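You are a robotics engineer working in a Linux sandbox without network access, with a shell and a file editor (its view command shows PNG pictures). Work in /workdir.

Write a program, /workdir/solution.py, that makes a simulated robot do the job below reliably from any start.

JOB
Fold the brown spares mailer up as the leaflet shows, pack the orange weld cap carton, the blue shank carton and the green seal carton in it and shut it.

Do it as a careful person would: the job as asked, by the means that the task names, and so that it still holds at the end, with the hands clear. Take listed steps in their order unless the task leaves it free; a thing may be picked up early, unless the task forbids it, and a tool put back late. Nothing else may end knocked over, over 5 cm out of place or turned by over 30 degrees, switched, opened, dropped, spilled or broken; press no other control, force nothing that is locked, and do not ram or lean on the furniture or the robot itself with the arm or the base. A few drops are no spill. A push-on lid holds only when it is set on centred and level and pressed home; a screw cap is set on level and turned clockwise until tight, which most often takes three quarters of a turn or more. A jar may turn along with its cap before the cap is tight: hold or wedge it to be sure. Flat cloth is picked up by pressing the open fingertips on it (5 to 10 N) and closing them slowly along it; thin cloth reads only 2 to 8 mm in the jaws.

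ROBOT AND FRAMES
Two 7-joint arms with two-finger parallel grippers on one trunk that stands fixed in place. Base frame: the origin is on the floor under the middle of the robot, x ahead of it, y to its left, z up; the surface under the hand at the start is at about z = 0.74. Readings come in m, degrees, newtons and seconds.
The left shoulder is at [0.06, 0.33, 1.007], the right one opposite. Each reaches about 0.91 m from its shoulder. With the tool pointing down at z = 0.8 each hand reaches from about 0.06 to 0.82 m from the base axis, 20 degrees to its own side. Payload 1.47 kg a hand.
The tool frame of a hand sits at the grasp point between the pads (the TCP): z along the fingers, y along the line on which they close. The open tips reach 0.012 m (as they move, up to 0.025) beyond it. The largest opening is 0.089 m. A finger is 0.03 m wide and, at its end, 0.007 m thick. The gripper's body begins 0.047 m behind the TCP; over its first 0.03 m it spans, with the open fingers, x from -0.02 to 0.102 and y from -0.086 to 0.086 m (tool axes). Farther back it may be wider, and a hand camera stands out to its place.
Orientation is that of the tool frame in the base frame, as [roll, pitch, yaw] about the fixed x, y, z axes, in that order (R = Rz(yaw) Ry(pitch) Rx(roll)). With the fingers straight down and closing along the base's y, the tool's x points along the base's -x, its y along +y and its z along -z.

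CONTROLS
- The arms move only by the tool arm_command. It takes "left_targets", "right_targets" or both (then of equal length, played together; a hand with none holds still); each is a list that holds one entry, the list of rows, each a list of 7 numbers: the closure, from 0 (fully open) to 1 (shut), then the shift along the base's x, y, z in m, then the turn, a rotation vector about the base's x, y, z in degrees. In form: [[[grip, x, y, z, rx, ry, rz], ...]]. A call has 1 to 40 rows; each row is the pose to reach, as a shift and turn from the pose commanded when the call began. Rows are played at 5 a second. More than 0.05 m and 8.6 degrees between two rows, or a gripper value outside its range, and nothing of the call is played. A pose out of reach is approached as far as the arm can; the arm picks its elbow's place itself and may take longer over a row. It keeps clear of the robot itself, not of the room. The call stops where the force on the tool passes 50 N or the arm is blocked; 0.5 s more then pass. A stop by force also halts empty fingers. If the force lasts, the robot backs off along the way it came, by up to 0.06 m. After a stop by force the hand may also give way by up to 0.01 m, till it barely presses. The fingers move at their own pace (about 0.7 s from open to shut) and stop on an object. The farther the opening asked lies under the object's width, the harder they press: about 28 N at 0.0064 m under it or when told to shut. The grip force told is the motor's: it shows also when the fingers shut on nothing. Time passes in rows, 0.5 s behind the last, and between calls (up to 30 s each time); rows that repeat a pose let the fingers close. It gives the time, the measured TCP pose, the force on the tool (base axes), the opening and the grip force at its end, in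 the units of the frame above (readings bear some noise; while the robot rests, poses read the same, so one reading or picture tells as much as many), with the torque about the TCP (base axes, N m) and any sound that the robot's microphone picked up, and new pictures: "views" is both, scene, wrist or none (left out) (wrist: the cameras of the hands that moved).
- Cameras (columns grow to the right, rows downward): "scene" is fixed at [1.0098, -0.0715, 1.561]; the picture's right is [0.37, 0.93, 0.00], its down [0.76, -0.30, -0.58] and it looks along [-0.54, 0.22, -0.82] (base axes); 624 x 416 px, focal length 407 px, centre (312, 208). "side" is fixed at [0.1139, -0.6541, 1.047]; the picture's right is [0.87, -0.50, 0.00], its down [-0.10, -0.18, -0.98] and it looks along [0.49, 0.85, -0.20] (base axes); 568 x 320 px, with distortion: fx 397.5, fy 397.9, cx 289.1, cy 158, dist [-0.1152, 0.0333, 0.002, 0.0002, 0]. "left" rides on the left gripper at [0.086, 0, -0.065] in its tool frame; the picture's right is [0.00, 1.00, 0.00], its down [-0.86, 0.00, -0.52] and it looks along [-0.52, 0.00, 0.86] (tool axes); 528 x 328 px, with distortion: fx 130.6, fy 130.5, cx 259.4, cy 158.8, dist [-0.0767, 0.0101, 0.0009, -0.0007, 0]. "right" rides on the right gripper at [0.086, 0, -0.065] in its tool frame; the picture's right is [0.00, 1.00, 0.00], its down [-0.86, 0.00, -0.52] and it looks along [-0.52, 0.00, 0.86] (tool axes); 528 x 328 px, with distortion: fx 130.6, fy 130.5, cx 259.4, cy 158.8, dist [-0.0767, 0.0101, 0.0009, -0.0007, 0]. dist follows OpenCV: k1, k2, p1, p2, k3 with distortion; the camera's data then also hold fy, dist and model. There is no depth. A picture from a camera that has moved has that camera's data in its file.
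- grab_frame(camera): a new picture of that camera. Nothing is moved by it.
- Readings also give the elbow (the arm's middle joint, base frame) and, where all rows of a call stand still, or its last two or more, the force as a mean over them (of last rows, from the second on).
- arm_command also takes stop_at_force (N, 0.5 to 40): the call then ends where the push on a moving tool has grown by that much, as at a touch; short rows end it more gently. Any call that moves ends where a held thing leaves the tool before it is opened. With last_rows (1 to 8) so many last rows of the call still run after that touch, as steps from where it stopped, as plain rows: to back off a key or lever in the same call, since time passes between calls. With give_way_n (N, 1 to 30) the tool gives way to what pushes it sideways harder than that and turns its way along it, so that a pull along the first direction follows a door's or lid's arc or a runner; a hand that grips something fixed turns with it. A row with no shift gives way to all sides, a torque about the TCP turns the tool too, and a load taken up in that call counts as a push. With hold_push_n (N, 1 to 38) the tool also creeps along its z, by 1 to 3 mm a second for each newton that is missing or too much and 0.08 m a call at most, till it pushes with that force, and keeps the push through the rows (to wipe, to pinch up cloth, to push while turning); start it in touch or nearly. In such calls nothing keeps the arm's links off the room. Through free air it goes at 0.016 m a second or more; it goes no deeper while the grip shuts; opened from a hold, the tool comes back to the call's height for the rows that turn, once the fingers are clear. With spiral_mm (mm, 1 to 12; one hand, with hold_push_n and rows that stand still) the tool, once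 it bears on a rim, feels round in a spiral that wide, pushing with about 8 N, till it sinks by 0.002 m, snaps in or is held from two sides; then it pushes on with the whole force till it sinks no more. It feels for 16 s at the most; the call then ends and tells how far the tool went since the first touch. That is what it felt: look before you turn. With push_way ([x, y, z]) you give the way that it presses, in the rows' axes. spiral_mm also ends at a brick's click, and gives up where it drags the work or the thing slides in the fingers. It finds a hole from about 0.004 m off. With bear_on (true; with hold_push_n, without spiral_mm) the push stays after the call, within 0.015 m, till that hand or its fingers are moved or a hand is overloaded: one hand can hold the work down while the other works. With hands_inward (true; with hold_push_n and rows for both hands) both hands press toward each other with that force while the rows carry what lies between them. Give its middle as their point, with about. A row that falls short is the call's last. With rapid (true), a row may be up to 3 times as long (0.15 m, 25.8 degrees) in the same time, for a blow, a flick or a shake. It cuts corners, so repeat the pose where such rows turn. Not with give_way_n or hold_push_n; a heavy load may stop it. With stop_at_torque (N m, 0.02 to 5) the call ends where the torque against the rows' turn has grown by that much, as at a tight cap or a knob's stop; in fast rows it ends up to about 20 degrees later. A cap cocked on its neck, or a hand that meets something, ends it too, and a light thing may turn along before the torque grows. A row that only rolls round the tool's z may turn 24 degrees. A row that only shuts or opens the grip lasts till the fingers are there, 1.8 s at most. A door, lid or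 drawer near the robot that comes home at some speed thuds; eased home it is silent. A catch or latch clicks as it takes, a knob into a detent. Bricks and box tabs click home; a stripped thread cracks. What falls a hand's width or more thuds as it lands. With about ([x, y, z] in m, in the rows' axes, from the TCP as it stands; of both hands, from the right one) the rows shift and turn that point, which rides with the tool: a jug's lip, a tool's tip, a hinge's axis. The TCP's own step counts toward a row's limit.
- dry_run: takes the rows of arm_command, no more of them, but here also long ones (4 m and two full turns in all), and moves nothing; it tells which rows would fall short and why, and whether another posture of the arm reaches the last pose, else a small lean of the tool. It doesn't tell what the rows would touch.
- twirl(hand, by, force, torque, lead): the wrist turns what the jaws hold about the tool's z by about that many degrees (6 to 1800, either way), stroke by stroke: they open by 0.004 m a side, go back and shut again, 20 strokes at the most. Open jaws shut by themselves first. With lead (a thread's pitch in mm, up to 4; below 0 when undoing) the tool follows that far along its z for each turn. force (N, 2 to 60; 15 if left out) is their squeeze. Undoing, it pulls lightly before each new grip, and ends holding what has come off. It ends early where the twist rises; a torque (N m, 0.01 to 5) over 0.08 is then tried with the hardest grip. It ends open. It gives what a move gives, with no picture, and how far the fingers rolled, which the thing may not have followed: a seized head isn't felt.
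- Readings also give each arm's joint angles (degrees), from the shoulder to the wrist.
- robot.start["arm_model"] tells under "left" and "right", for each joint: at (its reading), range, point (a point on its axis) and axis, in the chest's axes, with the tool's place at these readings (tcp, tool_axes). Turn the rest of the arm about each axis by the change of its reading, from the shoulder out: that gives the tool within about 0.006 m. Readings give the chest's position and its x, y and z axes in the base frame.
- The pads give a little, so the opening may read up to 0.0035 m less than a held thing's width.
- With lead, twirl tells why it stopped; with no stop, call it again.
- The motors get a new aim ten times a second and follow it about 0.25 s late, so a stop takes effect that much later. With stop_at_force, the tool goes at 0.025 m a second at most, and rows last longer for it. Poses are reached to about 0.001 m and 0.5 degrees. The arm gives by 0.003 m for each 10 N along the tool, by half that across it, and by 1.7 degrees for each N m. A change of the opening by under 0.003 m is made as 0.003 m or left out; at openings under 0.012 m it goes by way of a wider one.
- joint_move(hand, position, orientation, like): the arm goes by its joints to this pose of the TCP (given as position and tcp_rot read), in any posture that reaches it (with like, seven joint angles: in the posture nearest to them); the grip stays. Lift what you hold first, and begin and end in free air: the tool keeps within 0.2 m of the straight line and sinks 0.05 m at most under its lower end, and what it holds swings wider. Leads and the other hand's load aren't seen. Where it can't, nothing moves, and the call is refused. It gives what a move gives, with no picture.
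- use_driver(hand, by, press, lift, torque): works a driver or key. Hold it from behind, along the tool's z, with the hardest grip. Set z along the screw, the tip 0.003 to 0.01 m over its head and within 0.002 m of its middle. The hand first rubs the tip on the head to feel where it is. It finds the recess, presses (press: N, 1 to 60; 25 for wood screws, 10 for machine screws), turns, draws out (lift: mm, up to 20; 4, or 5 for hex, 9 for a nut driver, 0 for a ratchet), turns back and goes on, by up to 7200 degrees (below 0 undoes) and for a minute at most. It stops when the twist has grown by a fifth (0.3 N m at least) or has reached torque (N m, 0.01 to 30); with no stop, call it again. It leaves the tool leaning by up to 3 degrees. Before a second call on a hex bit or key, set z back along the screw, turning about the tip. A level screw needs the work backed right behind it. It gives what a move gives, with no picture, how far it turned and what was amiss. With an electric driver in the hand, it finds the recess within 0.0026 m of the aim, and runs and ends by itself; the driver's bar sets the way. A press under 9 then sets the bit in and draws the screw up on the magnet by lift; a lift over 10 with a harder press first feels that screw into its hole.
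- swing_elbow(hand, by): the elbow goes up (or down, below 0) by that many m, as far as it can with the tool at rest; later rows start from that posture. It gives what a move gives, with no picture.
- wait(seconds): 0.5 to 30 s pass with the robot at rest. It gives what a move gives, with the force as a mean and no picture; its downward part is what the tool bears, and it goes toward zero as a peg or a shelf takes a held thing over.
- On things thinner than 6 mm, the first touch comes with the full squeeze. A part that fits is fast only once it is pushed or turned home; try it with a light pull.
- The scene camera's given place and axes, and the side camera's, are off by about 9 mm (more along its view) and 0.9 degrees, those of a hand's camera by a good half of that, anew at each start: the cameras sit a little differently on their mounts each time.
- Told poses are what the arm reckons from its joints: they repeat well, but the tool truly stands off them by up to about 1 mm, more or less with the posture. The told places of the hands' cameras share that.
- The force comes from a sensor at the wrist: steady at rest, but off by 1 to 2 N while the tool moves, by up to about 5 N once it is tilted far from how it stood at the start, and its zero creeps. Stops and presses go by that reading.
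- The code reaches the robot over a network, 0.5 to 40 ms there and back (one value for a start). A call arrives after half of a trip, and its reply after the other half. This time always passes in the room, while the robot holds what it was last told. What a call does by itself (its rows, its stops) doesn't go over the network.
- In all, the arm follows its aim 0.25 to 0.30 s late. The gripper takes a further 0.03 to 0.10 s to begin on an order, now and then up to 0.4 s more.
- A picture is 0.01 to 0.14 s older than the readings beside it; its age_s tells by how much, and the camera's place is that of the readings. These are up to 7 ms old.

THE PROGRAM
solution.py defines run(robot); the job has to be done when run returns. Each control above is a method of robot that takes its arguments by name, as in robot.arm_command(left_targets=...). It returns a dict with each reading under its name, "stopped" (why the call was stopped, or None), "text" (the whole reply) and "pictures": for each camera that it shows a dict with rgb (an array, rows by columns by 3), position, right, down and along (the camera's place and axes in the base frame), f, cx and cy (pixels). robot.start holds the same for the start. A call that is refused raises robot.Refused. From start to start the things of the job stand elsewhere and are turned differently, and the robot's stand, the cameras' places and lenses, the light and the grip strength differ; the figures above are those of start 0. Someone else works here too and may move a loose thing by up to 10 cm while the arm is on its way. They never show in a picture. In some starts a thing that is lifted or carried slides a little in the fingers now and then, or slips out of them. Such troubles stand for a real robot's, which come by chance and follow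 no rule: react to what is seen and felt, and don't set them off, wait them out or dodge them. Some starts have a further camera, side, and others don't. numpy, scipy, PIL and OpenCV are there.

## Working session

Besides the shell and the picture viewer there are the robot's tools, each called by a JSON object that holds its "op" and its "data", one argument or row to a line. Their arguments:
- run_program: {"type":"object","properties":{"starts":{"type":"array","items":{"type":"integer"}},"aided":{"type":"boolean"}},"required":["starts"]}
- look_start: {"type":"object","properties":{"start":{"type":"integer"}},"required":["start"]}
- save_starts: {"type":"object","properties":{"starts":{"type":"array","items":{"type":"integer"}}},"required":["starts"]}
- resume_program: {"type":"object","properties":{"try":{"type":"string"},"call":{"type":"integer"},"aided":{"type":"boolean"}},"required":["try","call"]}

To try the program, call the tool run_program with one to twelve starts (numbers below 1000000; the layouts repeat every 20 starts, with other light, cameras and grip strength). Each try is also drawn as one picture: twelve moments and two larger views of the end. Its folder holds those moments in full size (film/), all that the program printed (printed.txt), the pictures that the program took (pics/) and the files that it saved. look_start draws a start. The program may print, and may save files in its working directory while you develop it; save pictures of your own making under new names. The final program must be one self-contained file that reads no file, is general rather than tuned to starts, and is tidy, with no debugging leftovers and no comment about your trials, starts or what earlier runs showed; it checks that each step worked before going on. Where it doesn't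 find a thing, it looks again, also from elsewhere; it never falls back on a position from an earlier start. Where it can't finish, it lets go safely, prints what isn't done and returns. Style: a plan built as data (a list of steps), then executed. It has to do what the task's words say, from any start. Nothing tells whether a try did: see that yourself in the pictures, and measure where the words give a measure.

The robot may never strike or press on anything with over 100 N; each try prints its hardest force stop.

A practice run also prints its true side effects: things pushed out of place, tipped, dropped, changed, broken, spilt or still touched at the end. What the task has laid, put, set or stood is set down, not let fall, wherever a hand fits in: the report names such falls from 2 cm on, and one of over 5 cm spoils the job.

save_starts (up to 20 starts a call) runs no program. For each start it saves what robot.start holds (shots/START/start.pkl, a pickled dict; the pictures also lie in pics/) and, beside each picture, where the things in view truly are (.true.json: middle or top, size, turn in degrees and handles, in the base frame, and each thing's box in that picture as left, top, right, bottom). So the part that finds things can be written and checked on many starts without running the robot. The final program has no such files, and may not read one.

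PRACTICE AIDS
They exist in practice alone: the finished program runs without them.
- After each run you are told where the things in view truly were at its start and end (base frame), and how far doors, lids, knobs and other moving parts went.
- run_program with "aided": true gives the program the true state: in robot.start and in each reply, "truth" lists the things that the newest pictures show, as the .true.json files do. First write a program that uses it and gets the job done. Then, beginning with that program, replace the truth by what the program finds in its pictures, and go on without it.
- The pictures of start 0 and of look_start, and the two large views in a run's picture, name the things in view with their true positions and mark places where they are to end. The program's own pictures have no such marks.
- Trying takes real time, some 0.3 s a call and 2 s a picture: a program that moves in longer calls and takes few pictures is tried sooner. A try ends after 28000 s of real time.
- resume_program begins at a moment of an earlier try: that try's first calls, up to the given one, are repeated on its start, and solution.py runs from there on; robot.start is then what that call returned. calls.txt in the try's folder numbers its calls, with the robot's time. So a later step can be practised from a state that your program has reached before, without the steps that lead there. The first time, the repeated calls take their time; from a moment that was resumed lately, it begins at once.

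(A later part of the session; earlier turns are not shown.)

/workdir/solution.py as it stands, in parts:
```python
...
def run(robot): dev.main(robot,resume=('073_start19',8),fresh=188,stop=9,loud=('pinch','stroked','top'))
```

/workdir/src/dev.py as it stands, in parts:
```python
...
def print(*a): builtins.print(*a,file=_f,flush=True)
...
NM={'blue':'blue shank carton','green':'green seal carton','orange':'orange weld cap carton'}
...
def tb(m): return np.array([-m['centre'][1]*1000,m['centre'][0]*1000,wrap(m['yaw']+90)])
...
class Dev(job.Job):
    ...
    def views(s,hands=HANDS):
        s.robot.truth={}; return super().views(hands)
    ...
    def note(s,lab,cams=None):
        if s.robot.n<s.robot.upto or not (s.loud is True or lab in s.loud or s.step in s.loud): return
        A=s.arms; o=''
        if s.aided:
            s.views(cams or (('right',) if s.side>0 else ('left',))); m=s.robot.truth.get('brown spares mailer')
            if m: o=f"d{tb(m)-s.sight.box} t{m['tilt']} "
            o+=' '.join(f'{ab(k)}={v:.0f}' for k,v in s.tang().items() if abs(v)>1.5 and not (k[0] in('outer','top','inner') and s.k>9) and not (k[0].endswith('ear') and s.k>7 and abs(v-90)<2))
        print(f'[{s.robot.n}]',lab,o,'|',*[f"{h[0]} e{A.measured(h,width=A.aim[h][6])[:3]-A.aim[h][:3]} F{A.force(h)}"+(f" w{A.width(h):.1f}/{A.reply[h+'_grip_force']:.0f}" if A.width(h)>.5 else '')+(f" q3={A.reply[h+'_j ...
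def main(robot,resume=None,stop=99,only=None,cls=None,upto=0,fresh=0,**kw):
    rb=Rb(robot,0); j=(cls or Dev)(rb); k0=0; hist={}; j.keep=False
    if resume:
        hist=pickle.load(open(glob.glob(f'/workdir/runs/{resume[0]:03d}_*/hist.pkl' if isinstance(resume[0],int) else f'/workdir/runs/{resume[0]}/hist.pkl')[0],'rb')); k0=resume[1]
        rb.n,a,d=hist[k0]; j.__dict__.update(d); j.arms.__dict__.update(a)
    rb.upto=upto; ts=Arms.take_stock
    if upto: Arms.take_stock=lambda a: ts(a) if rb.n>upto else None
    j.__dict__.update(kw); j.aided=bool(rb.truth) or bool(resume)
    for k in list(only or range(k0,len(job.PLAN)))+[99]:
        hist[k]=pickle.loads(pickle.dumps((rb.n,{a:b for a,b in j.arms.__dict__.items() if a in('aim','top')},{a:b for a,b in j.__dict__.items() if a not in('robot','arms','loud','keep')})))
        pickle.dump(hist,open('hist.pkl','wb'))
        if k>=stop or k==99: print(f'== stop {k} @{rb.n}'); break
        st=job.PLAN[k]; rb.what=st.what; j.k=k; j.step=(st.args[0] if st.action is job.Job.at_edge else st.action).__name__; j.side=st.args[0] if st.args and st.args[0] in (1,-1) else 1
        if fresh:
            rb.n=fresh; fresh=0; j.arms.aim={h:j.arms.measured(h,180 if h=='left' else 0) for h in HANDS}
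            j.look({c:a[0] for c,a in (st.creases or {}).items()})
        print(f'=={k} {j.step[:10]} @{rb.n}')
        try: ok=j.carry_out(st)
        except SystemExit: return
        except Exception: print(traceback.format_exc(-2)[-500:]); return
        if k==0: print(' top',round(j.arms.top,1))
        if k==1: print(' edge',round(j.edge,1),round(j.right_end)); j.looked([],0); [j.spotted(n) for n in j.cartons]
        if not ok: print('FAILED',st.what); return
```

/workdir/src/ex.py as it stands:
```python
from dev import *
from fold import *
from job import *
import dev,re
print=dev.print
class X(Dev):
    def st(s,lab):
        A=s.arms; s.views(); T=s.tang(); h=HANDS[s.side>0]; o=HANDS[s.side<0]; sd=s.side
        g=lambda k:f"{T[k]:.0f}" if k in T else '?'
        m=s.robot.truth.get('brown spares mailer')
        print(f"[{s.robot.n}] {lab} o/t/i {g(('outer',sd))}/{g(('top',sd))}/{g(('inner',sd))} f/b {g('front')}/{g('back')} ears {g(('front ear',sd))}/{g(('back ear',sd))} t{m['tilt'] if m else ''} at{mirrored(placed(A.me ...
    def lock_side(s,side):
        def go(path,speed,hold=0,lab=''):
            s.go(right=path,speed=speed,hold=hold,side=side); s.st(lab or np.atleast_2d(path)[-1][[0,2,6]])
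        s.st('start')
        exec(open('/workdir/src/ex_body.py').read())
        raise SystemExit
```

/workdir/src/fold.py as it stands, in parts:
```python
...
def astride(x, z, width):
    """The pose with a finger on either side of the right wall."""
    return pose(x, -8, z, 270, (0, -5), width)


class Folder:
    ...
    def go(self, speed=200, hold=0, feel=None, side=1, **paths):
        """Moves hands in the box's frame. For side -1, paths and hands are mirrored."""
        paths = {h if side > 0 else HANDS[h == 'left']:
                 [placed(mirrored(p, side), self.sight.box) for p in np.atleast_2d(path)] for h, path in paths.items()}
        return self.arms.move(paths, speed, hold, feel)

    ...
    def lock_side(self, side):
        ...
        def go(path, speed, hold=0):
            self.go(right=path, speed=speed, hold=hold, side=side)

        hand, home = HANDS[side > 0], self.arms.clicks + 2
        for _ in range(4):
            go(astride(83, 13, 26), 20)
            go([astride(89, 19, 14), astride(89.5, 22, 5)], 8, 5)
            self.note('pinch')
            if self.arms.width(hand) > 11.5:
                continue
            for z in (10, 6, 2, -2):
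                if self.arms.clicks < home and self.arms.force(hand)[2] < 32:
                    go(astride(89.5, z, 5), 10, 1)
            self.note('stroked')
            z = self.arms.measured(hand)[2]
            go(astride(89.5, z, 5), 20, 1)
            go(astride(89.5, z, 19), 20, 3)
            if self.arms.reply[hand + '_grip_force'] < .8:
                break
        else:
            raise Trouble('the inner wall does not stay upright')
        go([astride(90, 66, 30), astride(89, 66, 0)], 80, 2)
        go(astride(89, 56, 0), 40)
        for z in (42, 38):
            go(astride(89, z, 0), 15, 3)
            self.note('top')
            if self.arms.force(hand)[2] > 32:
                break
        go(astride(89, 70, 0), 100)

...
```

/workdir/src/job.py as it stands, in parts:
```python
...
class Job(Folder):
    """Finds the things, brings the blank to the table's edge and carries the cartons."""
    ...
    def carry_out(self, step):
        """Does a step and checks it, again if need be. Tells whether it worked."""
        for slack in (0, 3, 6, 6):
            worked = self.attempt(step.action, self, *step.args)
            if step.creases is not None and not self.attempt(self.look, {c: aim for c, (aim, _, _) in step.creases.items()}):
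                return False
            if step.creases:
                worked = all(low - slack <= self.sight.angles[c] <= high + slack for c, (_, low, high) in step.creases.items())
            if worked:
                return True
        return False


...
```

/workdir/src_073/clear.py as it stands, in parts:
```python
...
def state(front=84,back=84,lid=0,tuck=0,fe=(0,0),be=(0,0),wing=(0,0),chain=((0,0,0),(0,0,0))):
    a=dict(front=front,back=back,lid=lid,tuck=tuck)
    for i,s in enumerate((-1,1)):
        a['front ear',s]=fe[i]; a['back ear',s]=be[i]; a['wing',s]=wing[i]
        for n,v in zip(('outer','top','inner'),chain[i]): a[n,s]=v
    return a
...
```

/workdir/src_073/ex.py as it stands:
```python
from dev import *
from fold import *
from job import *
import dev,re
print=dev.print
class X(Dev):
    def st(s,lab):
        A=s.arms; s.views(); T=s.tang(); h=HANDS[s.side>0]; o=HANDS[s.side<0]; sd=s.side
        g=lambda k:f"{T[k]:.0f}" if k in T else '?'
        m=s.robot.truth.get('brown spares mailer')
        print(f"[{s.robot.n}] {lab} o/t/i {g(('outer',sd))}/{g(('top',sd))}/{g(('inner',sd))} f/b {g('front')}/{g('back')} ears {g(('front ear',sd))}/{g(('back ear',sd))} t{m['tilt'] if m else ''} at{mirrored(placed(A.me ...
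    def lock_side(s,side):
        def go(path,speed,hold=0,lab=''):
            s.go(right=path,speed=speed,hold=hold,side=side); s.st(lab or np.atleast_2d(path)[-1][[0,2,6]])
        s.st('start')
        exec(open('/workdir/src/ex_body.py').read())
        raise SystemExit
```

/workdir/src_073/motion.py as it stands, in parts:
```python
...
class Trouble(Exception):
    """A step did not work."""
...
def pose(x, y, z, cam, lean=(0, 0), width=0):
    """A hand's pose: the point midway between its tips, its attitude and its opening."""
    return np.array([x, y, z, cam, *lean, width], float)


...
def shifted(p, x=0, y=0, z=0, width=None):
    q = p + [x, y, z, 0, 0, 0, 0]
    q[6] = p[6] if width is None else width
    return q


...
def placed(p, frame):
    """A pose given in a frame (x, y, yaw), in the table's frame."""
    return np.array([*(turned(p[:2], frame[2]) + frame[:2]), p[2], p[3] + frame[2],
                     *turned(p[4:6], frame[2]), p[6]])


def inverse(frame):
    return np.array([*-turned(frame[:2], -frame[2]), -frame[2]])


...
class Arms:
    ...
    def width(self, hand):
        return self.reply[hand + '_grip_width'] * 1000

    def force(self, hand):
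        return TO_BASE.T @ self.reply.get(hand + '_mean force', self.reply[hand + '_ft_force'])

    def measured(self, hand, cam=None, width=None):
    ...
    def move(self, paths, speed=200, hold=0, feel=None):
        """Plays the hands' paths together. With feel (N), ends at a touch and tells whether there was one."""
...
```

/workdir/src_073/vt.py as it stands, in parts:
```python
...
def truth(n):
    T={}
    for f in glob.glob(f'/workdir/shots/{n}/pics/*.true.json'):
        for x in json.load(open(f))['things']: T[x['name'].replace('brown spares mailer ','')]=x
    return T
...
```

```bash
cd /workdir; grep -H "stroked" runs/07[0-3]*/log.txt | sed 's/runs\///; s/\/log.txt//; s/  */ /g' | awk '{print}' | sed -E 's/d\[[^]]*\] //; s/e\[[^]]*\] //g' | cut -c1-170 | head -40; cat src/ex_body.py; ls runs | tail -30 | tr '\n' ' '
```

```text
073_start1:[211] stroked t0 li=110 lo=90 lt=70 | l F[-8.1 -4.8 19.2] w9.7/14 r F[1.4 0.2 6.9] w3.2/25
073_start13:[173] stroked t0 li=100 lo=90 lt=80 | l F[-4.3 -2.8 15.5] w9.3/11 r F[1.3 0.1 0.5] w3.2/18
073_start13:[206] stroked t0 li=89 lo=90 lt=92 | l F[-6.6 -1.4 15.2] w9.3/11 r F[1.9 0.1 4.6] w3.2/18
073_start13:[243] stroked t0 lo=90 li=88 lt=93 | l F[-7.9 -1.4 15.3] w9.6/11 r F[ 2.6 0. 10.3] w3.2/19
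073_start13:[279] stroked t0 lt=93 ri=100 lo=90 li=88 ro=90 rt=80 | l F[-1.1 0. 11.3] w9.6/21 r F[ 8.3 -5.5 16.3] w9.6/13
073_start19:[170] stroked t0 li=114 lo=90 lt=65 | l F[-10.2 -3. 18.8] w9.2/14 r F[ 1.7 -2.3 15.3] w3.3/25
073_start2:[166] stroked t0 li=101 lo=90 lt=80 | l F[-10.1 -4.9 20.9] w9.5/14 r F[1.8 0.5 6.9] w3.0/25
073_start2:[197] stroked t0 lt=90 li=90 lo=90 ri=101 ro=90 rt=80 | l F[-3. 0.2 9.2] w9.5/28 r F[ 8.9 -5.7 18.8] w9.5/13
073_start5:[168] stroked t0 li=100 lo=90 lt=81 | l F[-3.6 -3.7 13.4] w9.6/12 r F[ 1.5 -0.2 -0.5] w3.3/17
073_start5:[200] stroked t0 lt=93 lo=90 li=88 ri=101 ro=90 rt=80 | l F[-2. 0.4 10.1] w9.6/20 r F[ 6.8 -4.8 12.6] w9.6/12
073_start8:[174] stroked t0 li=101 lo=90 lt=80 | l F[-5.2 -3.4 15.9] w9.5/12 r F[0.3 0.7 3.3] w3.2/22
073_start8:[207] stroked t0 li=89 lo=90 lt=91 | l F[-6. -1.4 15.5] w9.5/10 r F[ 0.2 -0.1 6.1] w3.2/22
073_start8:[243] stroked t0 lt=93 ri=101 lo=90 li=88 ro=90 rt=80 | l F[-2.8 1.5 8.7] w9.5/25 r F[ 8. -5.1 15.9] w9.5/11
go(astride(83, 13, 26), 20)
go(astride(86, 16, 20), 8)
go(astride(89, 19, 14), 8)
go(astride(89.5, 22, 5), 8, 5)
for z in (16,10,6,2,-2): go(astride(89.5, z, 5), 10, 1)
z=s.arms.measured('left')[2]
go(astride(89.5, z, 5), 20, 1)
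go(astride(89.5, z, 13), 20, 3)
go(astride(89.5, z, 19), 20, 3)
go(astride(89.5, z, 25), 20, 3)
061_start3 062_start0 062_start1 062_start13 062_start19 062_start3 062_start7 063_start13 064_start19 065_start19 066_start19 067_start8 068_start1 068_start13 068_start3 068_start7 068_start8 069_start8 070_start8 071_start8 072_start8 073_start1 073_start13 073_start19 073_start2 073_start5 073_start8 074_start19 075_start19 076_start19 
```

```bash
cd /workdir; cat > src/ex_body.py <<'E'
go(astride(83, 13, 26), 20)
go([astride(89, 19, 14), astride(89.5, 30, 9)], 8, 3)
go(astride(89.5, 30, 5), 8, 3)
go(astride(89.5, 16, 5), 10, 1)
go(astride(89.5, 16, 2), 10, 3)
go(astride(89.5, 8, 2), 10, 1)
go(astride(89.5, 4, 2), 10, 1)
go(astride(89.5, 4, 0), 10, 3)
go(astride(89.5, 0, 0), 10, 1)
go(astride(89.5, -3, 0), 10, 15)
z=s.arms.measured('left')[2]
go(astride(89.5, z, 0), 20, 1)
go(astride(89.5, z, 19), 20, 3)
go(astride(83, 32, 26), 20)
go([astride(89, 22, 14), astride(89.5, 12, 5)], 8, 5)
go(astride(89.5, 2, 5), 10, 1)
E
./X "resume=('073_start19',8),fresh=188,stop=9"
```

```text
(no output)
```

{"op": "resume_program", "data": {
  "try": "073_start19",
  "call": 188,
  "aided": true
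}}

```text
start 19: the program ran to its end; ended at 465 s after 61 calls; force stops 0; side effects: spares mailer right front ear is still touched; spares mailer right back ear is still touched; spares mailer left side is still touched; spares mailer left inner is still touched; picture: runs/077_start19/film.png
truly, at the start (base frame, m): brown spares mailer middle [0.604, 0.067, 0.741], turned -37.0 degrees; orange weld cap carton middle [0.453, 0.512, 0.753], turned -141.0 degrees; brown spares mailer inside top [0.606, 0.07, 0.743], turned -37.0 degrees; blue shank carton middle [0.511, -0.156, 0.753], turned 178.0 degrees; green seal carton middle [0.553, 0.328, 0.75], turned 93.0 degrees; brown spares mailer front wall middle [0.556, 0.003, 0.741], turned to 0.0 degrees (shut 90.0, open 0.0); brown spares mailer left front ear middle [0.466, 0.073, 0.741], turned to -0.0 degrees (shut 90.0, open 0.0); brown spares mailer right front ear middle [0.647, -0.064, 0.741], turned to -0.0 degrees (shut 90.0, open 0.0); brown spares mailer left outer wall middle [0.509, 0.138, 0.741], turned to -0.0 degrees (shut 90.0, open 0.0); brown spares mailer left wall top middle [0.486, 0.156, 0.741], turned to 0.0 degrees (shut 90.0, open 0.0); brown spares mailer left inner wall middle [0.464, 0.173, 0.741], turned to 0.0 degrees (shut 90.0, open 0.0); brown spares mailer right outer wall middle [0.699, -0.005, 0.741], turned to -0.0 degrees (shut 90.0, open 0.0); brown spares mailer right wall top middle [0.722, -0.023, 0.741], turned to 0.0 degrees (shut 90.0, open 0.0); brown spares mailer right inner wall middle [0.745, -0.04, 0.741], turned to 0.0 degrees (shut 90.0, open 0.0); brown spares mailer left back ear middle [0.561, 0.197, 0.741], turned to 0.0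 degrees (shut 90.0, open 0.0); brown spares mailer back wall middle [0.652, 0.13, 0.741], turned to -0.0 degrees (shut 90.0, open 0.0)
truly, at the end (base frame, m): brown spares mailer middle [0.442, 0.017, 0.742], turned -90.0 degrees; orange weld cap carton middle [0.453, 0.512, 0.753], turned -141.0 degrees; blue shank carton middle [0.506, -0.28, 0.753], turned -180.0 degrees; green seal carton middle [0.553, 0.328, 0.75], turned 93.0 degrees; brown spares mailer left inner wall middle [0.442, 0.104, 0.769], turned to 106.2 degrees (shut 90.0, open 0.0); brown spares mailer left outer wall middle [0.442, 0.11, 0.767], turned to 90.4 degrees (shut 90.0, open 0.0); brown spares mailer left wall top middle [0.442, 0.106, 0.793], turned to 74.1 degrees (shut 90.0, open 0.0); brown spares mailer left front ear middle [0.412, 0.107, 0.765], turned to 89.8 degrees (shut 90.0, open 0.0); brown spares mailer right front ear middle [0.411, -0.073, 0.765], turned to 90.7 degrees (shut 90.0, open 0.0); brown spares mailer right back ear middle [0.473, -0.073, 0.767], turned to 90.7 degrees (shut 90.0, open 0.0); brown spares mailer left back ear middle [0.474, 0.107, 0.767], turned to 89.8 degrees (shut 90.0, open 0.0); brown spares mailer right outer wall middle [0.441, -0.102, 0.742], turned to 1.0 degrees (shut 90.0, open 0.0); brown spares mailer right wall top middle [0.441, -0.131, 0.743], turned to 0.5 degrees (shut 90.0, open 0.0); brown spares mailer right lid wing middle [0.501, -0.084, 0.846], turned to 0.0 degrees (shut 90.0, open 0.0); brown spares mailer right inner wall middle [0.441, -0.159, 0.744], turned to 0.3 degrees (shut 90.0, open 0.0); brown spares mailer left lid wing middle [0.502, 0.117, 0.846], turned to 0.2 degrees (shut 90.0, open 0.0)
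truly, parts that move: brown spares mailer front wall turns from 90 (shut) to 0 (open) degrees: 0 at the start, 0 to 91.4 on the way, 91.2 at the end; brown spares mailer left front ear turns from 90 (shut) to 0 (open) degrees: -0 at the start, -0 to 89.9 on the way, 89.8 at the end; brown spares mailer right front ear turns from 90 (shut) to 0 (open) degrees: -0 at the start, -0 to 91.1 on the way, 90.7 at the end; brown spares mailer left outer wall turns from 90 (shut) to 0 (open) degrees: -0 at the start, -0 to 90.5 on the way, 90.4 at the end; brown spares mailer left wall top turns from 90 (shut) to 0 (open) degrees: 0 at the start, 0 to 77 on the way, 74.1 at the end; brown spares mailer left inner wall turns from 90 (shut) to 0 (open) degrees: 0 at the start, 0 to 119.6 on the way, 106.2 at the end; brown spares mailer right outer wall turns from 90 (shut) to 0 (open) degrees: -0 at the start, -0 to 1.8 on the way, 1 at the end; brown spares mailer right wall top turns from 90 (shut) to 0 (open) degrees: 0 at the start, 0 to 0.5 on the way, 0.5 at the end
```

```bash
cd /workdir; ./L
```

```text
#### 077_start19
 [191] q=0.89 [-18 441 0] lo=50/51 li=87/65 rq3=46
==8 roll_side @191
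[204] start o/t/i 87/54/89 f/b 91/? ears 89/89 t0 at[78.1 -8.4 22.2] F[-0.2 0. 0.4] w36.3/0.1 H[1. -1.1 0.8]
[207] [83. 13. 26.] o/t/i 88/60/100 f/b 91/? ears 89/89 t0 at[82.5 -9. 13.2] F[-0.2 0.3 0.8] w25.3/0.7 H[0.5 -0.5 0.]
[210] [89.5 30. 9.] o/t/i 90/60/118 f/b ?/? ears 90/90 t3 at[90.2 -8.9 29.3] F[-0.3 -0.3 -4.7] w10.3/7.2 H[0.6 -0.4 4.2]
[213] [89.5 30. 5.] o/t/i 90/60/120 f/b ?/? ears 90/90 t1 at[89.7 -8.3 29.2] F[-0.4 -0.2 -0.4] w9.2/13.3 H[0.7 -0.4 2.]
[216] [89.5 16. 5.] o/t/i 90/62/117 f/b ?/? ears 90/90 t0 at[89.1 -7.4 23.2] F[-4.4 -5. 19.3] w9.2/13.7 H[1.8 0.4 0.1]
[219] [89.5 16. 2.] o/t/i 90/62/117 f/b ?/? ears 90/90 t0 at[88.9 -7.2 23.1] F[-4.4 -5. 18.1] w9.2/20.6 H[2.1 1.1 0.2]
[222] [89.5 8. 2.] o/t/i 90/67/113 f/b ?/? ears 90/90 t0 at[88.5 -5.9 19.1] F[-7.3 -6.2 29.7] w9.7/21.3 H[2.4 1.5 0.2]
[225] [89.5 4. 2.] o/t/i 90/69/111 f/b ?/? ears 90/90 t0 at[88.2 -5.1 15.4] F[-6.1 -5.1 30.] w9.7/20.6 H[2.5 1.2 0.2]
[228] [89.5 4. 0.] o/t/i 90/70/110 f/b ?/? ears 90/90 t0 at[88.1 -5. 15.1] F[-5.9 -4.5 29.2] w9.7/21.0 H[2.6 1.3 0.2]
[231] [89.5 0. 0.] o/t/i 90/72/108 f/b ?/? ears 90/90 t0 at[88.1 -4.5 12.2] F[-6. -3.9 30.4] w9.7/20.7 H[2.7 1.2 0.2]
[234] [89.5 -3. 0.] o/t/i 90/76/104 f/b ?/? ears 90/90 t0 at[87.9 -4. 8.5] F[-6. -3.4 29.4] w9.7/20.4 H[3.1 1.3 0.2]
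[237] [89.5 8.5 0.] o/t/i 90/77/103 f/b ?/? ears 90/90 t0 at[89.7 -7.3 8.9] F[-0.1 1.4 2.1] w9.2/20.6 H[0.7 -1.5 0.]
[240] [89.5 8.5 19.] o/t/i 90/74/105 f/b 91/? ears 90/90 t0 at[89.5 -8.4 8.4] F[0.1 -0.3 -0.3] w19.1/0.0 H[0.1 -0.2 0.1]
[243] [83. 32. 26.] o/t/i 90/74/105 f/b ?/? ears 90/90 t0 at[83.2 -8.2 31.7] F[0.2 -0.4 -0.5] w25.3/0.0 H[0.2 -0.3 0.]
[246] [89.5 12. 5.] o/t/i 90/73/107 f/b ?/? ears 90/90 t0 at[88.9 -8.3 17.9] F[-3.6 -5.3 16.6] w9.7/13.7 H[1.9 0.7 0.1]
[249] [89.5 2. 5.] o/t/i 90/74/106 f/b ?/? ears 90/90 t0 at[88.8 -6.4 10.4] F[-4.4 -3.2 20.6] w9.7/14.8 H[2.3 0.7 0.2]
```

```bash
cd /workdir; python3 - <<'E'
p='src/fold.py'; s=open(p).read()
old=s[s.index("            for z in (10, 6, 2, -2):"):s.index("        else:\n            raise Trouble('the inner wall does not stay upright')")]
new='''            go(astride(89.5, 22, 2), 10, 2)
            for z in (10, 4, 0, -3, -6, -8):
                if self.arms.clicks < home and self.arms.force(hand)[2] < 37 and self.arms.measured(hand)[2] > 5:
                    go(astride(89.5, z, 2), 10, 4)
            self.note('stroked')
            z = self.arms.measured(hand)[2]
            go(astride(89.5, z, 2), 20, 1)
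            go([astride(89.5, z, 22), astride(89.5, z + 6, 22)], 20, 2)
            go(astride(89.5, z + 6, 16), 20, 3)
            self.note('stays')
            if self.arms.reply[hand + '_grip_force'] < .8:
                break
'''
s=s.replace(old,new)
open(p,'w').write(s)
p='src/dev.py'; s=open(p).read()
s=s.replace("""/{A.reply[h+'_grip_force']:.0f}" if A.width(h)>.5""","""/{A.reply[h+'_grip_force']:.1f}" if A.width(h)>.5""")
open(p,'w').write(s)
E
./D "resume=('073_start19',8),fresh=188,stop=10,loud=('pinch','stroked','stays','top')"
```

```text
(no output)
```

{"op": "resume_program", "data": {
  "try": "073_start19",
  "call": 188,
  "aided": true
}}

```text
start 19: the program ran to its end; ended at 549 s after 81 calls; force stops 0; side effects: none; picture: runs/078_start19/film.png
truly, at the start (base frame, m): brown spares mailer middle [0.604, 0.067, 0.741], turned -37.0 degrees; orange weld cap carton middle [0.453, 0.512, 0.753], turned -141.0 degrees; brown spares mailer inside top [0.606, 0.07, 0.743], turned -37.0 degrees; blue shank carton middle [0.511, -0.156, 0.753], turned 178.0 degrees; green seal carton middle [0.553, 0.328, 0.75], turned 93.0 degrees; brown spares mailer front wall middle [0.556, 0.003, 0.741], turned to 0.0 degrees (shut 90.0, open 0.0); brown spares mailer left front ear middle [0.466, 0.073, 0.741], turned to -0.0 degrees (shut 90.0, open 0.0); brown spares mailer right front ear middle [0.647, -0.064, 0.741], turned to -0.0 degrees (shut 90.0, open 0.0); brown spares mailer left outer wall middle [0.509, 0.138, 0.741], turned to -0.0 degrees (shut 90.0, open 0.0); brown spares mailer left wall top middle [0.486, 0.156, 0.741], turned to 0.0 degrees (shut 90.0, open 0.0); brown spares mailer left inner wall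 middle [0.464, 0.173, 0.741], turned to 0.0 degrees (shut 90.0, open 0.0); brown spares mailer right outer wall middle [0.699, -0.005, 0.741], turned to -0.0 degrees (shut 90.0, open 0.0); brown spares mailer right wall top middle [0.722, -0.023, 0.741], turned to 0.0 degrees (shut 90.0, open 0.0); brown spares mailer right inner wall middle [0.745, -0.04, 0.741], turned to 0.0 degrees (shut 90.0, open 0.0); brown spares mailer left back ear middle [0.561, 0.197, 0.741], turned to 0.0 degrees (shut 90.0, open 0.0); brown spares mailer back wall middle [0.652, 0.13, 0.741], turned to -0.0 degrees (shut 90.0, open 0.0)
truly, at the end (base frame, m): brown spares mailer middle [0.441, 0.018, 0.741], turned -90.0 degrees; orange weld cap carton middle [0.453, 0.512, 0.753], turned -141.0 degrees; brown spares mailer inside top [0.445, 0.018, 0.743], turned -90.0 degrees; blue shank carton middle [0.506, -0.28, 0.753], turned -180.0 degrees; green seal carton middle [0.553, 0.328, 0.75], turned 93.0 degrees; brown spares mailer left lid wing middle [0.495, 0.118, 0.846], turned to 0.2 degrees (shut 90.0, open 0.0); brown spares mailer right lid wing middle [0.496, -0.082, 0.846], turned to 0.0 degrees (shut 90.0, open 0.0); brown spares mailer right wall top middle [0.441, -0.072, 0.792], turned to 92.7 degrees (shut 90.0, open 0.0); brown spares mailer left wall top middle [0.441, 0.108, 0.792], turned to 91.1 degrees (shut 90.0, open 0.0); brown spares mailer right outer wall middle [0.441, -0.076, 0.767], turned to 89.5 degrees (shut 90.0, open 0.0); brown spares mailer left outer wall middle [0.441, 0.111, 0.767], turned to 89.4 degrees (shut 90.0, open 0.0); brown spares mailer right inner wall middle [0.441, -0.068, 0.767], turned to 86.5 degrees (shut 90.0, open 0.0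); brown spares mailer left inner wall middle [0.441, 0.104, 0.767], turned to 88.1 degrees (shut 90.0, open 0.0); brown spares mailer right back ear middle [0.472, -0.072, 0.766], turned to 89.5 degrees (shut 90.0, open 0.0); brown spares mailer right front ear middle [0.411, -0.072, 0.765], turned to 89.5 degrees (shut 90.0, open 0.0); brown spares mailer left back ear middle [0.472, 0.108, 0.766], turned to 89.5 degrees (shut 90.0, open 0.0)
truly, parts that move: brown spares mailer front wall turns from 90 (shut) to 0 (open) degrees: 0 at the start, 0 to 91.2 on the way, 91.1 at the end; brown spares mailer left front ear turns from 90 (shut) to 0 (open) degrees: -0 at the start, -0 to 90.1 on the way, 89.5 at the end; brown spares mailer right front ear turns from 90 (shut) to 0 (open) degrees: -0 at the start, -0 to 90.9 on the way, 89.5 at the end; brown spares mailer left outer wall turns from 90 (shut) to 0 (open) degrees: -0 at the start, -0 to 90.6 on the way, 89.4 at the end; brown spares mailer left wall top turns from 90 (shut) to 0 (open) degrees: 0 at the start, 0 to 93.9 on the way, 91.1 at the end; brown spares mailer left inner wall turns from 90 (shut) to 0 (open) degrees: 0 at the start, 0 to 118.4 on the way, 88.1 at the end; brown spares mailer right outer wall turns from 90 (shut) to 0 (open) degrees: -0 at the start, -0 to 90.6 on the way, 89.5 at the end; brown spares mailer right wall top turns from 90 (shut) to 0 (open) degrees: 0 at the start, 0 to 99.1 on the way, 92.7 at the end
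```

```bash
cd /workdir; ./L
```

```text
#### 078_start19
 [191] q=0.89 [-18 441 0] lo=50/51 li=87/65 rq3=46
==8 roll_side @191
[205] pinch d[-0.8 -0. -0.3] t2 li=118 lo=90 lt=61 | l e[-0.5 -0.6 -1.] F[-0.7 -0.4 -4.] w9.7/13.4 q3=-124 r e[0.2 0.6 0.9] F[1. -0.2 3.4] w3.3/25.2
[212] stroked d[1.2 -0. -0.3] t0 li=109 lo=90 lt=72 | l e[0.8 2.3 11.3] F[-7.4 -7.1 29.7] w9.7/21.2 q3=-127 r e[1. -0.3 -0.1] F[2.3 1.2 0.1] w3.3/25.6
[216] stays d[0.2 -0. -0.3] t0 li=108 lo=90 lt=70 | l e[-0.5 -0.4 -0.4] F[0.2 -0.2 -0.3] w16.5/0.0 q3=-125 r e[0.5 -0.3 -0.3] F[0.3 -0.2 0.1] w2.9/25.0  heard 219 click, click
[220] top d[0.2 -0. -0.3] t0 lt=94 li=86 lo=91 | l e[2.3 -0.4 11.4] F[-5.3 -10.2 34.2] q3=-112 r e[0.5 -0.6 -0.3] F[-0.2 0.8 0.4] w3.3/25.1 [229] q=0.91 [-18 441 0] lo=94/89 li=87/87 rq3=50
==9 roll_side @229
[247] pinch d[0.1 0.3 -0.2] t2 lt=93 ri=109 lo=90 li=88 ro=90 rt=71 | l e[-0.1 0.4 1.4] F[-0. -0.6 3.] w9.7/27.9 r e[0.8 -0.5 -1.9] F[0.4 0.2 -3.9] w9.7/13.4  heard 251 click, click
[252] stroked d[-0.9 1.3 -0.2] t0 lt=93 ri=100 ro=90 lo=90 li=88 rt=81 | l e[-1.4 0.1 0.8] F[-2.7 0.6 0.9] w9.7/28.0 r e[-0.3 1.2 13.2] F[7. -9.8 28.4] w9.7/19.9
[256] stays d[0.1 0.3 -0.2] t0 lt=93 rt=81 lo=90 li=88 ri=98 ro=90 | l e[0.1 -0. 0.9] F[0.3 -0.8 1.7] w9.7/27.8 r e[0.6 -0.5 -0.5] F[0.3 -0.1 0.] w16.5/0.1
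[260] top d[0.1 0.3 -0.2] t0 lt=93 lo=90 li=88 rt=94 ri=87 ro=90 | l e[-0.2 0.1 0.7] F[-0.2 0.1 1.2] w9.7/27.7 r e[-1.7 0.5 11.8] F[3.9 -7.5 25.9]
[262] top d[0.1 0.3 -0.2] t0 lt=93 lo=90 li=88 rt=94 ri=86 ro=91 | l e[-0.2 0. 0.6] F[-0.2 0.9 1.] w9.7/27.9 r e[-1.7 0.6 15.7] F[6.9 -10.7 35.4] [269] q=0.93 [-18 440 0] front=92 back=87 ro=94/90 ri=87/86
== stop 10 @269
```

```bash
cd /workdir; python3 - <<'E'
p='src/fold.py'; s=open(p).read()
s=s.replace("""                    go(astride(89.5, z, 2), 10, 4)
""","""                    go(astride(89.5, z, 2), 10, 4 if z > 0 else 14)
""")
open(p,'w').write(s)
E
sed -n '/^==10/,$p' runs/073_start13/log.txt | cut -c1-220; grep -h "slipped" runs/0[5-7]*/log.txt | sort | uniq -c; grep -l "slipped" runs/0[5-7]*/log.txt
```

```text
==10 pack @293
[300] gripped d[ 0.6 -0.3 -0. ] t0  | l e[ 1.1  1.  -0.3] F[0.1 0.2 0.4] r e[ 0.1  0.4 -0.7] F[ 0.3  0.4 -0.2] w28.2/6
[305] put d[ 0.6 -0.3 -0. ] t0 front=91 back=90 | l e[0. 0. 0.] F[0.2 0.2 0.5] r e[0. 0. 0.] F[-0.1  0.5 -0.6] w28.2/6
[312] q=0.79 [-21 418  -4]  
==11 pack @312
[319] gripped d[ 1.3  0.5 -0.1] t0  | l e[-0.2 -0.7  0.8] F[-0.1 -0.   0.8] w47.7/6 r e[0.3 0.1 0.1] F[ 0.3  0.4 -0.3]
[325] put d[ 1.3  0.5 -0.1] t0 back=90 front=90 | l e[ 0.2 -0.5  0.3] F[0.3 0.1 0.3] w47.7/6 r e[ 0.1 -0.   0.2] F[ 0.6  0.4 -0.1]
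[333] q=0.81 [-21 417  -4]  
==12 pack @333
[340] gripped d[ 1.   0.7 -0.1] t0  | l e[-0.2 -1.2  0.4] F[-0.1 -0.1 -0.5] w56.0/6 r e[-0.1 -0.1  0.2] F[ 0.5  0.1 -0.2]
  stop 343 stopped in row 11 (left hand): the held thing left the tool; [ 0.3 -0.1  0.3] [0.4 0.3 0. ]
  T: the orange carton slipped out of the hand
[357] q=0.74 [-21 417  -4]  
[360] orange [-160  387   84]  err[-11.7  -4.2  87.2]
[368] gripped d[ 51.4 -26.5  -4. ] t0  | l e[-0.9 -0.3 -0.3] F[0.  0.4 0.4] w55.7/6 r e[-0.2  0.4  0.8] F[ 0.6  0.4 -0.2]
[374] put d[ 143.4 -141.5   14. ] t23 rw=12 lw=-31 lid=-27 back=89 | l e[0. 0. 0.] F[-0.3  0.1 -0.1] w55.7/6 r e[0. 0. 0.] F[ 0.6  0.2 -0.2]
[379] put d[ 143.4 -140.5   15. ] t14 rw=6 lid=-25 lw=-16 back=89 | l e[0. 0. 0.] F[ 0.1  0.6 -1.4] w55.7/6 r e[0. 0. 0.] F[ 0.8 -0.2  0.5]
  T: the place for the orange carton is not free
[388] q=0.79 [125 337  48] err[ 0.  -1.6 -0.1] back=80/88 lid=1/-23
[391] q=0.80 [124 339  49]  rw=19/9 lw=2/-16
[398] gripped d[0.3 0.3 0.5] t0 rw=9 lw=-16 lid=-18 back=89 | l e[ 0.2  0.3 -0.3] F[-0.1  0.5 -1.3] w55.7/6 q3=55 r e[-0.   0.1 -0.1] F[ 0.5  0.3 -0.2]
[404] put d[138.3 -35.7  58.5] t0 rw=10 back=91 lid=-12 lw=-11 | l e[ 0.7  0.1 -0.1] F[ 0.6  0.6 -1.7] w55.7/6 q3=59 r e[-0.   0.1 -0.1] F[0.4 0.3 0. ]
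[411] q=0.13 [235 256  19] err[-28.2 -45.9 -89.5] front=59/90 back=117/91 tuck=-23/1 rw=29/10 lq3=114
[417] q=0.05 [321 190   0] err[  58.1 -111.8 -107.6] front=123/90 back=81/91 rw=-0/10 lq3=48
[427] q=0.13 [247 283 -32] err[ -16.4  -18.5 -140. ] front=123/90 back=77/91 lw=6/-11 lq3=74
[430] q=0.08 [330 330 -41] err[  67.4   28.3 -148.8] front=123/90 back=80/91 rw=19/10 lw=2/-11 lq3=114
  T: the mailer is not to be seen
FAILED pack the orange carton
      2   T: the blue carton slipped out of the hand
      1   T: the orange carton slipped out of the hand
runs/073_start13/log.txt
runs/073_start5/log.txt
runs/073_start8/log.txt
```

```bash
cd /workdir; cat >> src/ex.py <<'E'
class Drop(Dev):
    """drops={name:[x,...]}: lets go where the hand is x from the box's middle"""
    def bring(s,name,hand,grip,way,place,yaw):
        xs=s.drops.get(name)
        if xs and len(way)>3:
            x=xs.pop(0); P=np.vstack([np.linspace(a,b,40) for a,b in zip(way,way[1:])])
            loc=np.array([abs(placed(p,inverse(s.sight.box))[0]) for p in P]); i=int(np.argmin(np.abs(loc-x)))
            s.arms.move({hand:way[:i//40+1]+[P[i]]},speed=120)
            s.arms.move({hand:[shifted(P[i],width=P[i][6]+9)]},hold=2)
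            s.arms.move({hand:[P[i]]},hold=2)
            s.views(); t=s.robot.truth.get(NM[name]); print('  drop',name,x,t and (np.round(placed(pose(*tb(t)[:2],t['centre'][2]*1000-740,tb(t)[2]),inverse(s.sight.box))[:4]),t.get('tilt')))
            way=way[i//40+1:]
        super().bring(name,hand,grip,way,place,yaw)
E
cat > Y <<'E'
#!/bin/bash
printf "import sys; sys.path.insert(0,'/workdir/src')\nimport dev,ex\ndef run(robot): dev.main(robot,cls=ex.Drop,$1)\n" > /workdir/solution.py
E
chmod +x Y; sed -i "s/if a not in('robot','arms','loud','keep')/if a not in('robot','arms','loud','keep','drops')/" src/dev.py
./Y "resume=('073_start13',10),stop=13,loud=('gripped','put'),drops=dict(blue=[150],green=[120],orange=[100])"
```

```text
(no output)
```

{"op": "resume_program", "data": {
  "try": "073_start13",
  "call": 293,
  "aided": true
}}

```text
start 13: the program ran to its end; ended at 1018 s after 250 calls; force stops 0; side effects: none; picture: runs/079_start13/film.png
truly, at the start (base frame, m): brown spares mailer middle [0.488, 0.122, 0.741], turned 69.0 degrees; orange weld cap carton middle [0.359, 0.365, 0.753], turned 163.0 degrees; brown spares mailer inside top [0.485, 0.124, 0.743], turned 69.0 degrees; blue shank carton middle [0.365, -0.078, 0.753], turned -40.0 degrees; green seal carton middle [0.417, 0.435, 0.75], turned 3.0 degrees; brown spares mailer right inner wall middle [0.551, 0.287, 0.741], turned to 0.0 degrees (shut 90.0, open 0.0); brown spares mailer right back ear middle [0.456, 0.256, 0.741], turned to 0.0 degrees (shut 90.0, open 0.0); brown spares mailer right wall top middle [0.541, 0.261, 0.741], turned to 0.0 degrees (shut 90.0, open 0.0); brown spares mailer left inner wall middle [0.426, -0.042, 0.741], turned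 to 0.0 degrees (shut 90.0, open 0.0); brown spares mailer left wall top middle [0.436, -0.016, 0.741], turned to 0.0 degrees (shut 90.0, open 0.0); brown spares mailer left outer wall middle [0.446, 0.011, 0.741], turned to -0.0 degrees (shut 90.0, open 0.0); brown spares mailer right lid wing middle [0.376, 0.272, 0.741], turned to 0.0 degrees (shut 90.0, open 0.0); brown spares mailer left back ear middle [0.375, 0.044, 0.741], turned to 0.0 degrees (shut 90.0, open 0.0); brown spares mailer right outer wall middle [0.531, 0.234, 0.741], turned to -0.0 degrees (shut 90.0, open 0.0); brown spares mailer left front ear middle [0.521, -0.011, 0.741], turned to -0.0 degrees (shut 90.0, open 0.0); brown spares mailer left lid wing middle [0.305, 0.085, 0.741], turned to 0.0 degrees (shut 90.0, open 0.0)
truly, at the end (base frame, m): brown spares mailer middle [0.419, 0.017, 0.741], turned -96.0 degrees; orange weld cap carton middle [0.447, 0.048, 0.756], turned 84.0 degrees; brown spares mailer inside top [0.423, 0.016, 0.743], turned -96.0 degrees; blue shank carton middle [0.405, 0.016, 0.756], turned 84.0 degrees; green seal carton middle [0.441, -0.016, 0.753], turned -94.0 degrees; brown spares mailer right lid wing middle [0.463, -0.089, 0.846], turned to 0.0 degrees (shut 90.0, open 0.0); brown spares mailer left lid wing middle [0.484, 0.111, 0.846], turned to 0.3 degrees (shut 90.0, open 0.0); brown spares mailer right wall top middle [0.41, -0.073, 0.792], turned to 92.6 degrees (shut 90.0, open 0.0); brown spares mailer left wall top middle [0.428, 0.107, 0.792], turned to 91.5 degrees (shut 90.0, open 0.0); brown spares mailer right outer wall middle [0.409, -0.076, 0.767], turned to 89.5 degrees (shut 90.0, open 0.0); brown spares mailer left outer wall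 middle [0.428, 0.11, 0.767], turned to 89.4 degrees (shut 90.0, open 0.0); brown spares mailer right back ear middle [0.44, -0.076, 0.766], turned to 89.5 degrees (shut 90.0, open 0.0); brown spares mailer left front ear middle [0.398, 0.11, 0.765], turned to 89.5 degrees (shut 90.0, open 0.0); brown spares mailer right inner wall middle [0.41, -0.069, 0.767], turned to 86.6 degrees (shut 90.0, open 0.0); brown spares mailer left inner wall middle [0.428, 0.103, 0.767], turned to 87.7 degrees (shut 90.0, open 0.0); brown spares mailer right front ear middle [0.38, -0.07, 0.765], turned to 89.5 degrees (shut 90.0, open 0.0)
truly, parts that move: brown spares mailer right inner wall turns from 90 (shut) to 0 (open) degrees: 0 at the start, 0 to 109.8 on the way, 86.6 at the end; brown spares mailer right back ear turns from 90 (shut) to 0 (open) degrees: 0 at the start, -27.5 to 141.9 on the way, 89.5 at the end; brown spares mailer right wall top turns from 90 (shut) to 0 (open) degrees: 0 at the start, -0.1 to 99.2 on the way, 92.6 at the end; brown spares mailer left inner wall turns from 90 (shut) to 0 (open) degrees: 0 at the start, 0 to 109.9 on the way, 87.7 at the end; brown spares mailer left wall top turns from 90 (shut) to 0 (open) degrees: 0 at the start, -0.2 to 95.8 on the way, 91.5 at the end; brown spares mailer left outer wall turns from 90 (shut) to 0 (open) degrees: -0 at the start, -0 to 90.6 on the way, 89.4 at the end; brown spares mailer right lid wing turns from 90 (shut) to 0 (open) degrees: 0 at the start, 0 to 0 on the way, 0 at the end; brown spares mailer left back ear turns from 90 (shut) to 0 (open) degrees: 0 at the start, -27.5 to 140.9 on the way, 89.5 at the end
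```

```bash
cd /workdir; ./L
```

```text
#### 079_start13

==10 pack @293
[300] gripped d[0.6 -0.3 -0.] t0 | l e[1. 0.8 -0.6] F[0.1 0.4 0.3] r e[0.1 0.3 -0.4] F[0.4 0.4 -0.1] w28.2/6.3  drop blue 150 (array([149., -28., 13., -4.]), 0)  T: the blue carton slipped out of the hand [321] q=0.75 [-21 418 -4] [325] blue [135 380 172] err[8.9 -0.3 -0.2]
[329] gripped d[0.9 -0.4 -0.] t0 front=91 back=90 | l e[-0.2 -0.1 0.6] F[0. 0.3 0.3] r e[0.2 0.7 -0.7] F[0.3 0.5 -0.1] w28.2/6.4
[334] put d[0.9 -0.4 -0.] t0 | l e[0. 0. 0.] F[0. 0.3 0.1] r e[0. 0. 0.] F[0.2 0.6 0.2] w28.2/5.9 [337] blue [194 393 172] err[8.1 -1.6 -0.2]
[346] gripped d[0.9 -0.4 -0.] t0 | l e[-0.1 -0.1 -0.4] F[0.2 0.2 0.4] r e[0.2 0.4 -0.2] F[0.4 0.3 -0.1] w28.2/5.8
[351] put d[-1.1 0.6 -0.] t0 front=91 back=90 | l e[0. 0. 0.] F[0.3 0.3 0.5] r e[0. 0. 0.] F[0.3 0.4 -1.9] w28.2/6.1 [358] q=0.78 [-23 417 -4]
==11 pack @358
[365] gripped d[0.7 0.4 -0.1] t0 | l e[-0.2 -0.3 -0.4] F[-0.2 0. 0.7] w47.7/5.2 r e[-0.2 0.5 -0.3] F[0.6 0.4 -0.1]  drop green 120 (array([-121., 25., 10., 175.]), 0)  T: the green carton slipped out of the hand [387] q=0.72 [-23 417 -4] rw=7/0
[395] gripped d[3.8 1.4 -1.1] t0 back=90 front=91 | l e[-0.1 -0.4 0.9] F[-0.5 -0.2 1.2] w38.1/5.8 r e[-0.2 0.1 0.2] F[0.7 0.3 -0.1]
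[400] put d[3.8 1.4 -1.1] t0 | l e[0. 0. 0.] F[-0.7 -0.1 1.5] w38.1/6.1 r e[0. 0. 0.] F[0.6 0.2 -0.1]
[410] gripped d[3.8 1.4 -1.1] t0 | l e[0.3 -0. -0.4] F[0. 0.7 0.1] w47.7/6.4 r e[-0.2 0.1 0.2] F[0.7 0.2 -0.1]
[415] put d[4.8 1.4 -1.1] t0 back=90 front=91 | l e[0.3 -0.5 -0.4] F[0.4 0.1 0.1] w47.7/6.0 r e[-0.2 0.2 0.2] F[0.7 0.3 -0.1] [423] q=0.83 [-19 417 -5] rw=7/0
==12 pack @423
[430] gripped d[1.1 1.3 0.5] t0 | l e[-0.2 -0.8 -0.9] F[-0.1 0.1 -0.6] w56.0/6.0 r e[0.1 -0.1 -0.5] F[0.5 0.3 -0.2]
 stop 431 stopped in row 2 (left hand): the held thing left the tool; [0.1 0. 1.] [0.5 0.3 -0.1]  T: the orange carton slipped out of the hand [440] q=0.78 [-19 417 -5]
[447] gripped d[1.3 1. 0.4] t0 | l e[0.3 -0.2 0.1] F[-0. -0. 0.7] w56.0/5.6 r e[-0.3 1.1 0.1] F[0.4 0.4 -0.2]  drop orange 100 (array([-110., -27., 19., -85.]), 90)  T: the orange carton slipped out of the hand [465] q=0.75 [-19 418 -6] [469] orange [-133 401 90] [56 26 38]
[473] gripped d[2.4 1.4 -0.5] t0 front=91 back=90 | l e[1.1 0.5 -0.2] F[-0.1 0.1 0.8] w55.7/6.5 r e[-0.2 0.2 -0.7] F[0.5 0.6 -0.5]
[478] put d[2.4 1.4 -0.5] t0 | l e[0.5 0.8 0.7] F[0.1 0.1 -0.8] w55.7/5.7 r e[-0.2 0.2 -0.7] F[0.4 0.7 -0.5] [481] orange [-234 393 90] [56 26 38] [484] orange [-234 395 90] [56 26 38]
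[488] gripped d[2.4 1.4 -0.5] t0 | l e[0.7 0.3 0.2] F[-0.2 0.1 -0.2] w56.0/5.9 r e[-0.2 0.2 -0.7] F[0.4 0.7 -0.5]
 stop 490 stopped in row 40 (left hand): the held thing left the tool; [0.6 0.2 0.2] [0.3 0.5 -0.4]  T: the orange carton slipped out of the hand [505] q=0.81 [-18 418 -6]
[513] gripped d[0.9 0.9 -0.2] t0 front=91 | l e[-0.1 -0.1 -0.2] F[0.4 0.2 0.3] w56.0/6.4 r e[0.2 0.8 0.9] F[0.4 0.7 -0.4]
[518] put d[0.9 0.9 -0.2] t0 | l e[-0.5 -0.4 0.5] F[0.6 0.4 -1.5] w56.0/5.8 r e[0.2 0.8 0.9] F[0.5 0.7 -0.4]
[529] gripped d[0.9 0.9 -0.2] t0 | l e[-0.8 -0.1 -0.1] F[-0. 0.4 -0.4] w56.0/8.1 r e[0.4 -0.1 0.5] F[0.4 0.5 -0.4]
[535] put d[0.9 0.9 -0.2] t0 back=90 front=91 | l e[-0.3 0.2 0.7] F[0.6 0.5 1.7] w56.0/7.5 r e[0.4 -0.1 0.5] F[0.4 0.6 -0.3] [543] q=0.83 [-18 418 -6]
== stop 13 @543
```

```bash
cd /workdir
python3 - <<'E'
p='src/job.py'; s=open(p).read()
s=s.replace("for slack in (0, 3, 6, 6):","for slack in (0, 3, 6, 6) + (6,) * 4 * (step.action is Job.pack):")
open(p,'w').write(s)
E
./Y "resume=('073_start13',10),stop=13,loud=('gripped','put'),drops=dict(blue=[20],green=[70],orange=[75])"
```

```text
(no output)
```

{"op": "resume_program", "data": {
  "try": "073_start13",
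  "call": 293,
  "aided": true
}}

```text
start 13: the program ran to its end; ended at 1002 s after 219 calls; force stops 1, the hardest at 61 N; side effects: blue shank carton was let fall 5 cm into its place; picture: runs/080_start13/film.png
truly, at the start (base frame, m): brown spares mailer middle [0.488, 0.122, 0.741], turned 69.0 degrees; orange weld cap carton middle [0.359, 0.365, 0.753], turned 163.0 degrees; brown spares mailer inside top [0.485, 0.124, 0.743], turned 69.0 degrees; blue shank carton middle [0.365, -0.078, 0.753], turned -40.0 degrees; green seal carton middle [0.417, 0.435, 0.75], turned 3.0 degrees; brown spares mailer right inner wall middle [0.551, 0.287, 0.741], turned to 0.0 degrees (shut 90.0, open 0.0); brown spares mailer right back ear middle [0.456, 0.256, 0.741], turned to 0.0 degrees (shut 90.0, open 0.0); brown spares mailer right wall top middle [0.541, 0.261, 0.741], turned to 0.0 degrees (shut 90.0, open 0.0); brown spares mailer left inner wall middle [0.426, -0.042, 0.741], turned to 0.0 degrees (shut 90.0, open 0.0); brown spares mailer left wall top middle [0.436, -0.016, 0.741], turned to 0.0 degrees (shut 90.0, open 0.0); brown spares mailer left outer wall middle [0.446, 0.011, 0.741], turned to -0.0 degrees (shut 90.0, open 0.0); brown spares mailer right lid wing middle [0.376, 0.272, 0.741], turned to 0.0 degrees (shut 90.0, open 0.0); brown spares mailer left back ear middle [0.375, 0.044, 0.741], turned to 0.0 degrees (shut 90.0, open 0.0); brown spares mailer right outer wall middle [0.531, 0.234, 0.741], turned to -0.0 degrees (shut 90.0, open 0.0); brown spares mailer left front ear middle [0.521, -0.011, 0.741], turned to -0.0 degrees (shut 90.0, open 0.0); brown spares mailer left lid wing middle [0.305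, 0.085, 0.741], turned to 0.0 degrees (shut 90.0, open 0.0)
truly, at the end (base frame, m): brown spares mailer middle [0.348, -0.289, 0.741], turned 26.0 degrees; orange weld cap carton middle [0.299, -0.047, 0.753], turned -25.0 degrees; brown spares mailer inside top [0.347, -0.286, 0.743], turned 26.0 degrees; blue shank carton middle [0.348, -0.304, 0.756], turned -164.0 degrees; green seal carton middle [0.442, 0.001, 0.75], turned 92.0 degrees; brown spares mailer tuck flap middle [0.326, -0.244, 0.919], turned to -1.5 degrees (shut 90.0, open 0.0); brown spares mailer right lid wing middle [0.416, -0.199, 0.846], turned to 1.3 degrees (shut 90.0, open 0.0); brown spares mailer left wall top middle [0.267, -0.329, 0.792], turned to 91.0 degrees (shut 90.0, open 0.0); brown spares mailer left lid wing middle [0.235, -0.287, 0.846], turned to 1.2 degrees (shut 90.0, open 0.0); brown spares mailer lid middle [0.325, -0.242, 0.845], turned to 1.5 degrees (shut 90.0, open 0.0); brown spares mailer front wall middle [0.372, -0.338, 0.767], turned to 89.6 degrees (shut 90.0, open 0.0); brown spares mailer left inner wall middle [0.271, -0.328, 0.767], turned to 88.2 degrees (shut 90.0, open 0.0); brown spares mailer left outer wall middle [0.264, -0.331, 0.767], turned to 89.4 degrees (shut 90.0, open 0.0); brown spares mailer back wall middle [0.325, -0.241, 0.767], turned to 90.2 degrees (shut 90.0, open 0.0); brown spares mailer right wall top middle [0.429, -0.25, 0.792], turned to 92.2 degrees (shut 90.0, open 0.0); brown spares mailer right inner wall middle [0.426, -0.251, 0.767], turned to 87.0 degrees (shut 90.0, open 0.0)
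truly, parts that move: brown spares mailer right inner wall turns from 90 (shut) to 0 (open) degrees: 0 at the start, 0 to 87 on the way, 87 at the end; brown spares mailer right back ear turns from 90 (shut) to 0 (open) degrees: 0 at the start, 0 to 89.5 on the way, 89.5 at the end; brown spares mailer right wall top turns from 90 (shut) to 0 (open) degrees: 0 at the start, 0 to 92.6 on the way, 92.2 at the end; brown spares mailer left inner wall turns from 90 (shut) to 0 (open) degrees: 0 at the start, 0 to 88.2 on the way, 88.2 at the end; brown spares mailer left wall top turns from 90 (shut) to 0 (open) degrees: 0 at the start, 0 to 91.5 on the way, 91 at the end; brown spares mailer left outer wall turns from 90 (shut) to 0 (open) degrees: -0 at the start, -0 to 89.5 on the way, 89.4 at the end; brown spares mailer right lid wing turns from 90 (shut) to 0 (open) degrees: 0 at the start, 0 to 1.3 on the way, 1.3 at the end; brown spares mailer left back ear turns from 90 (shut) to 0 (open) degrees: 0 at the start, 0 to 0 on the way, 0 at the end
```

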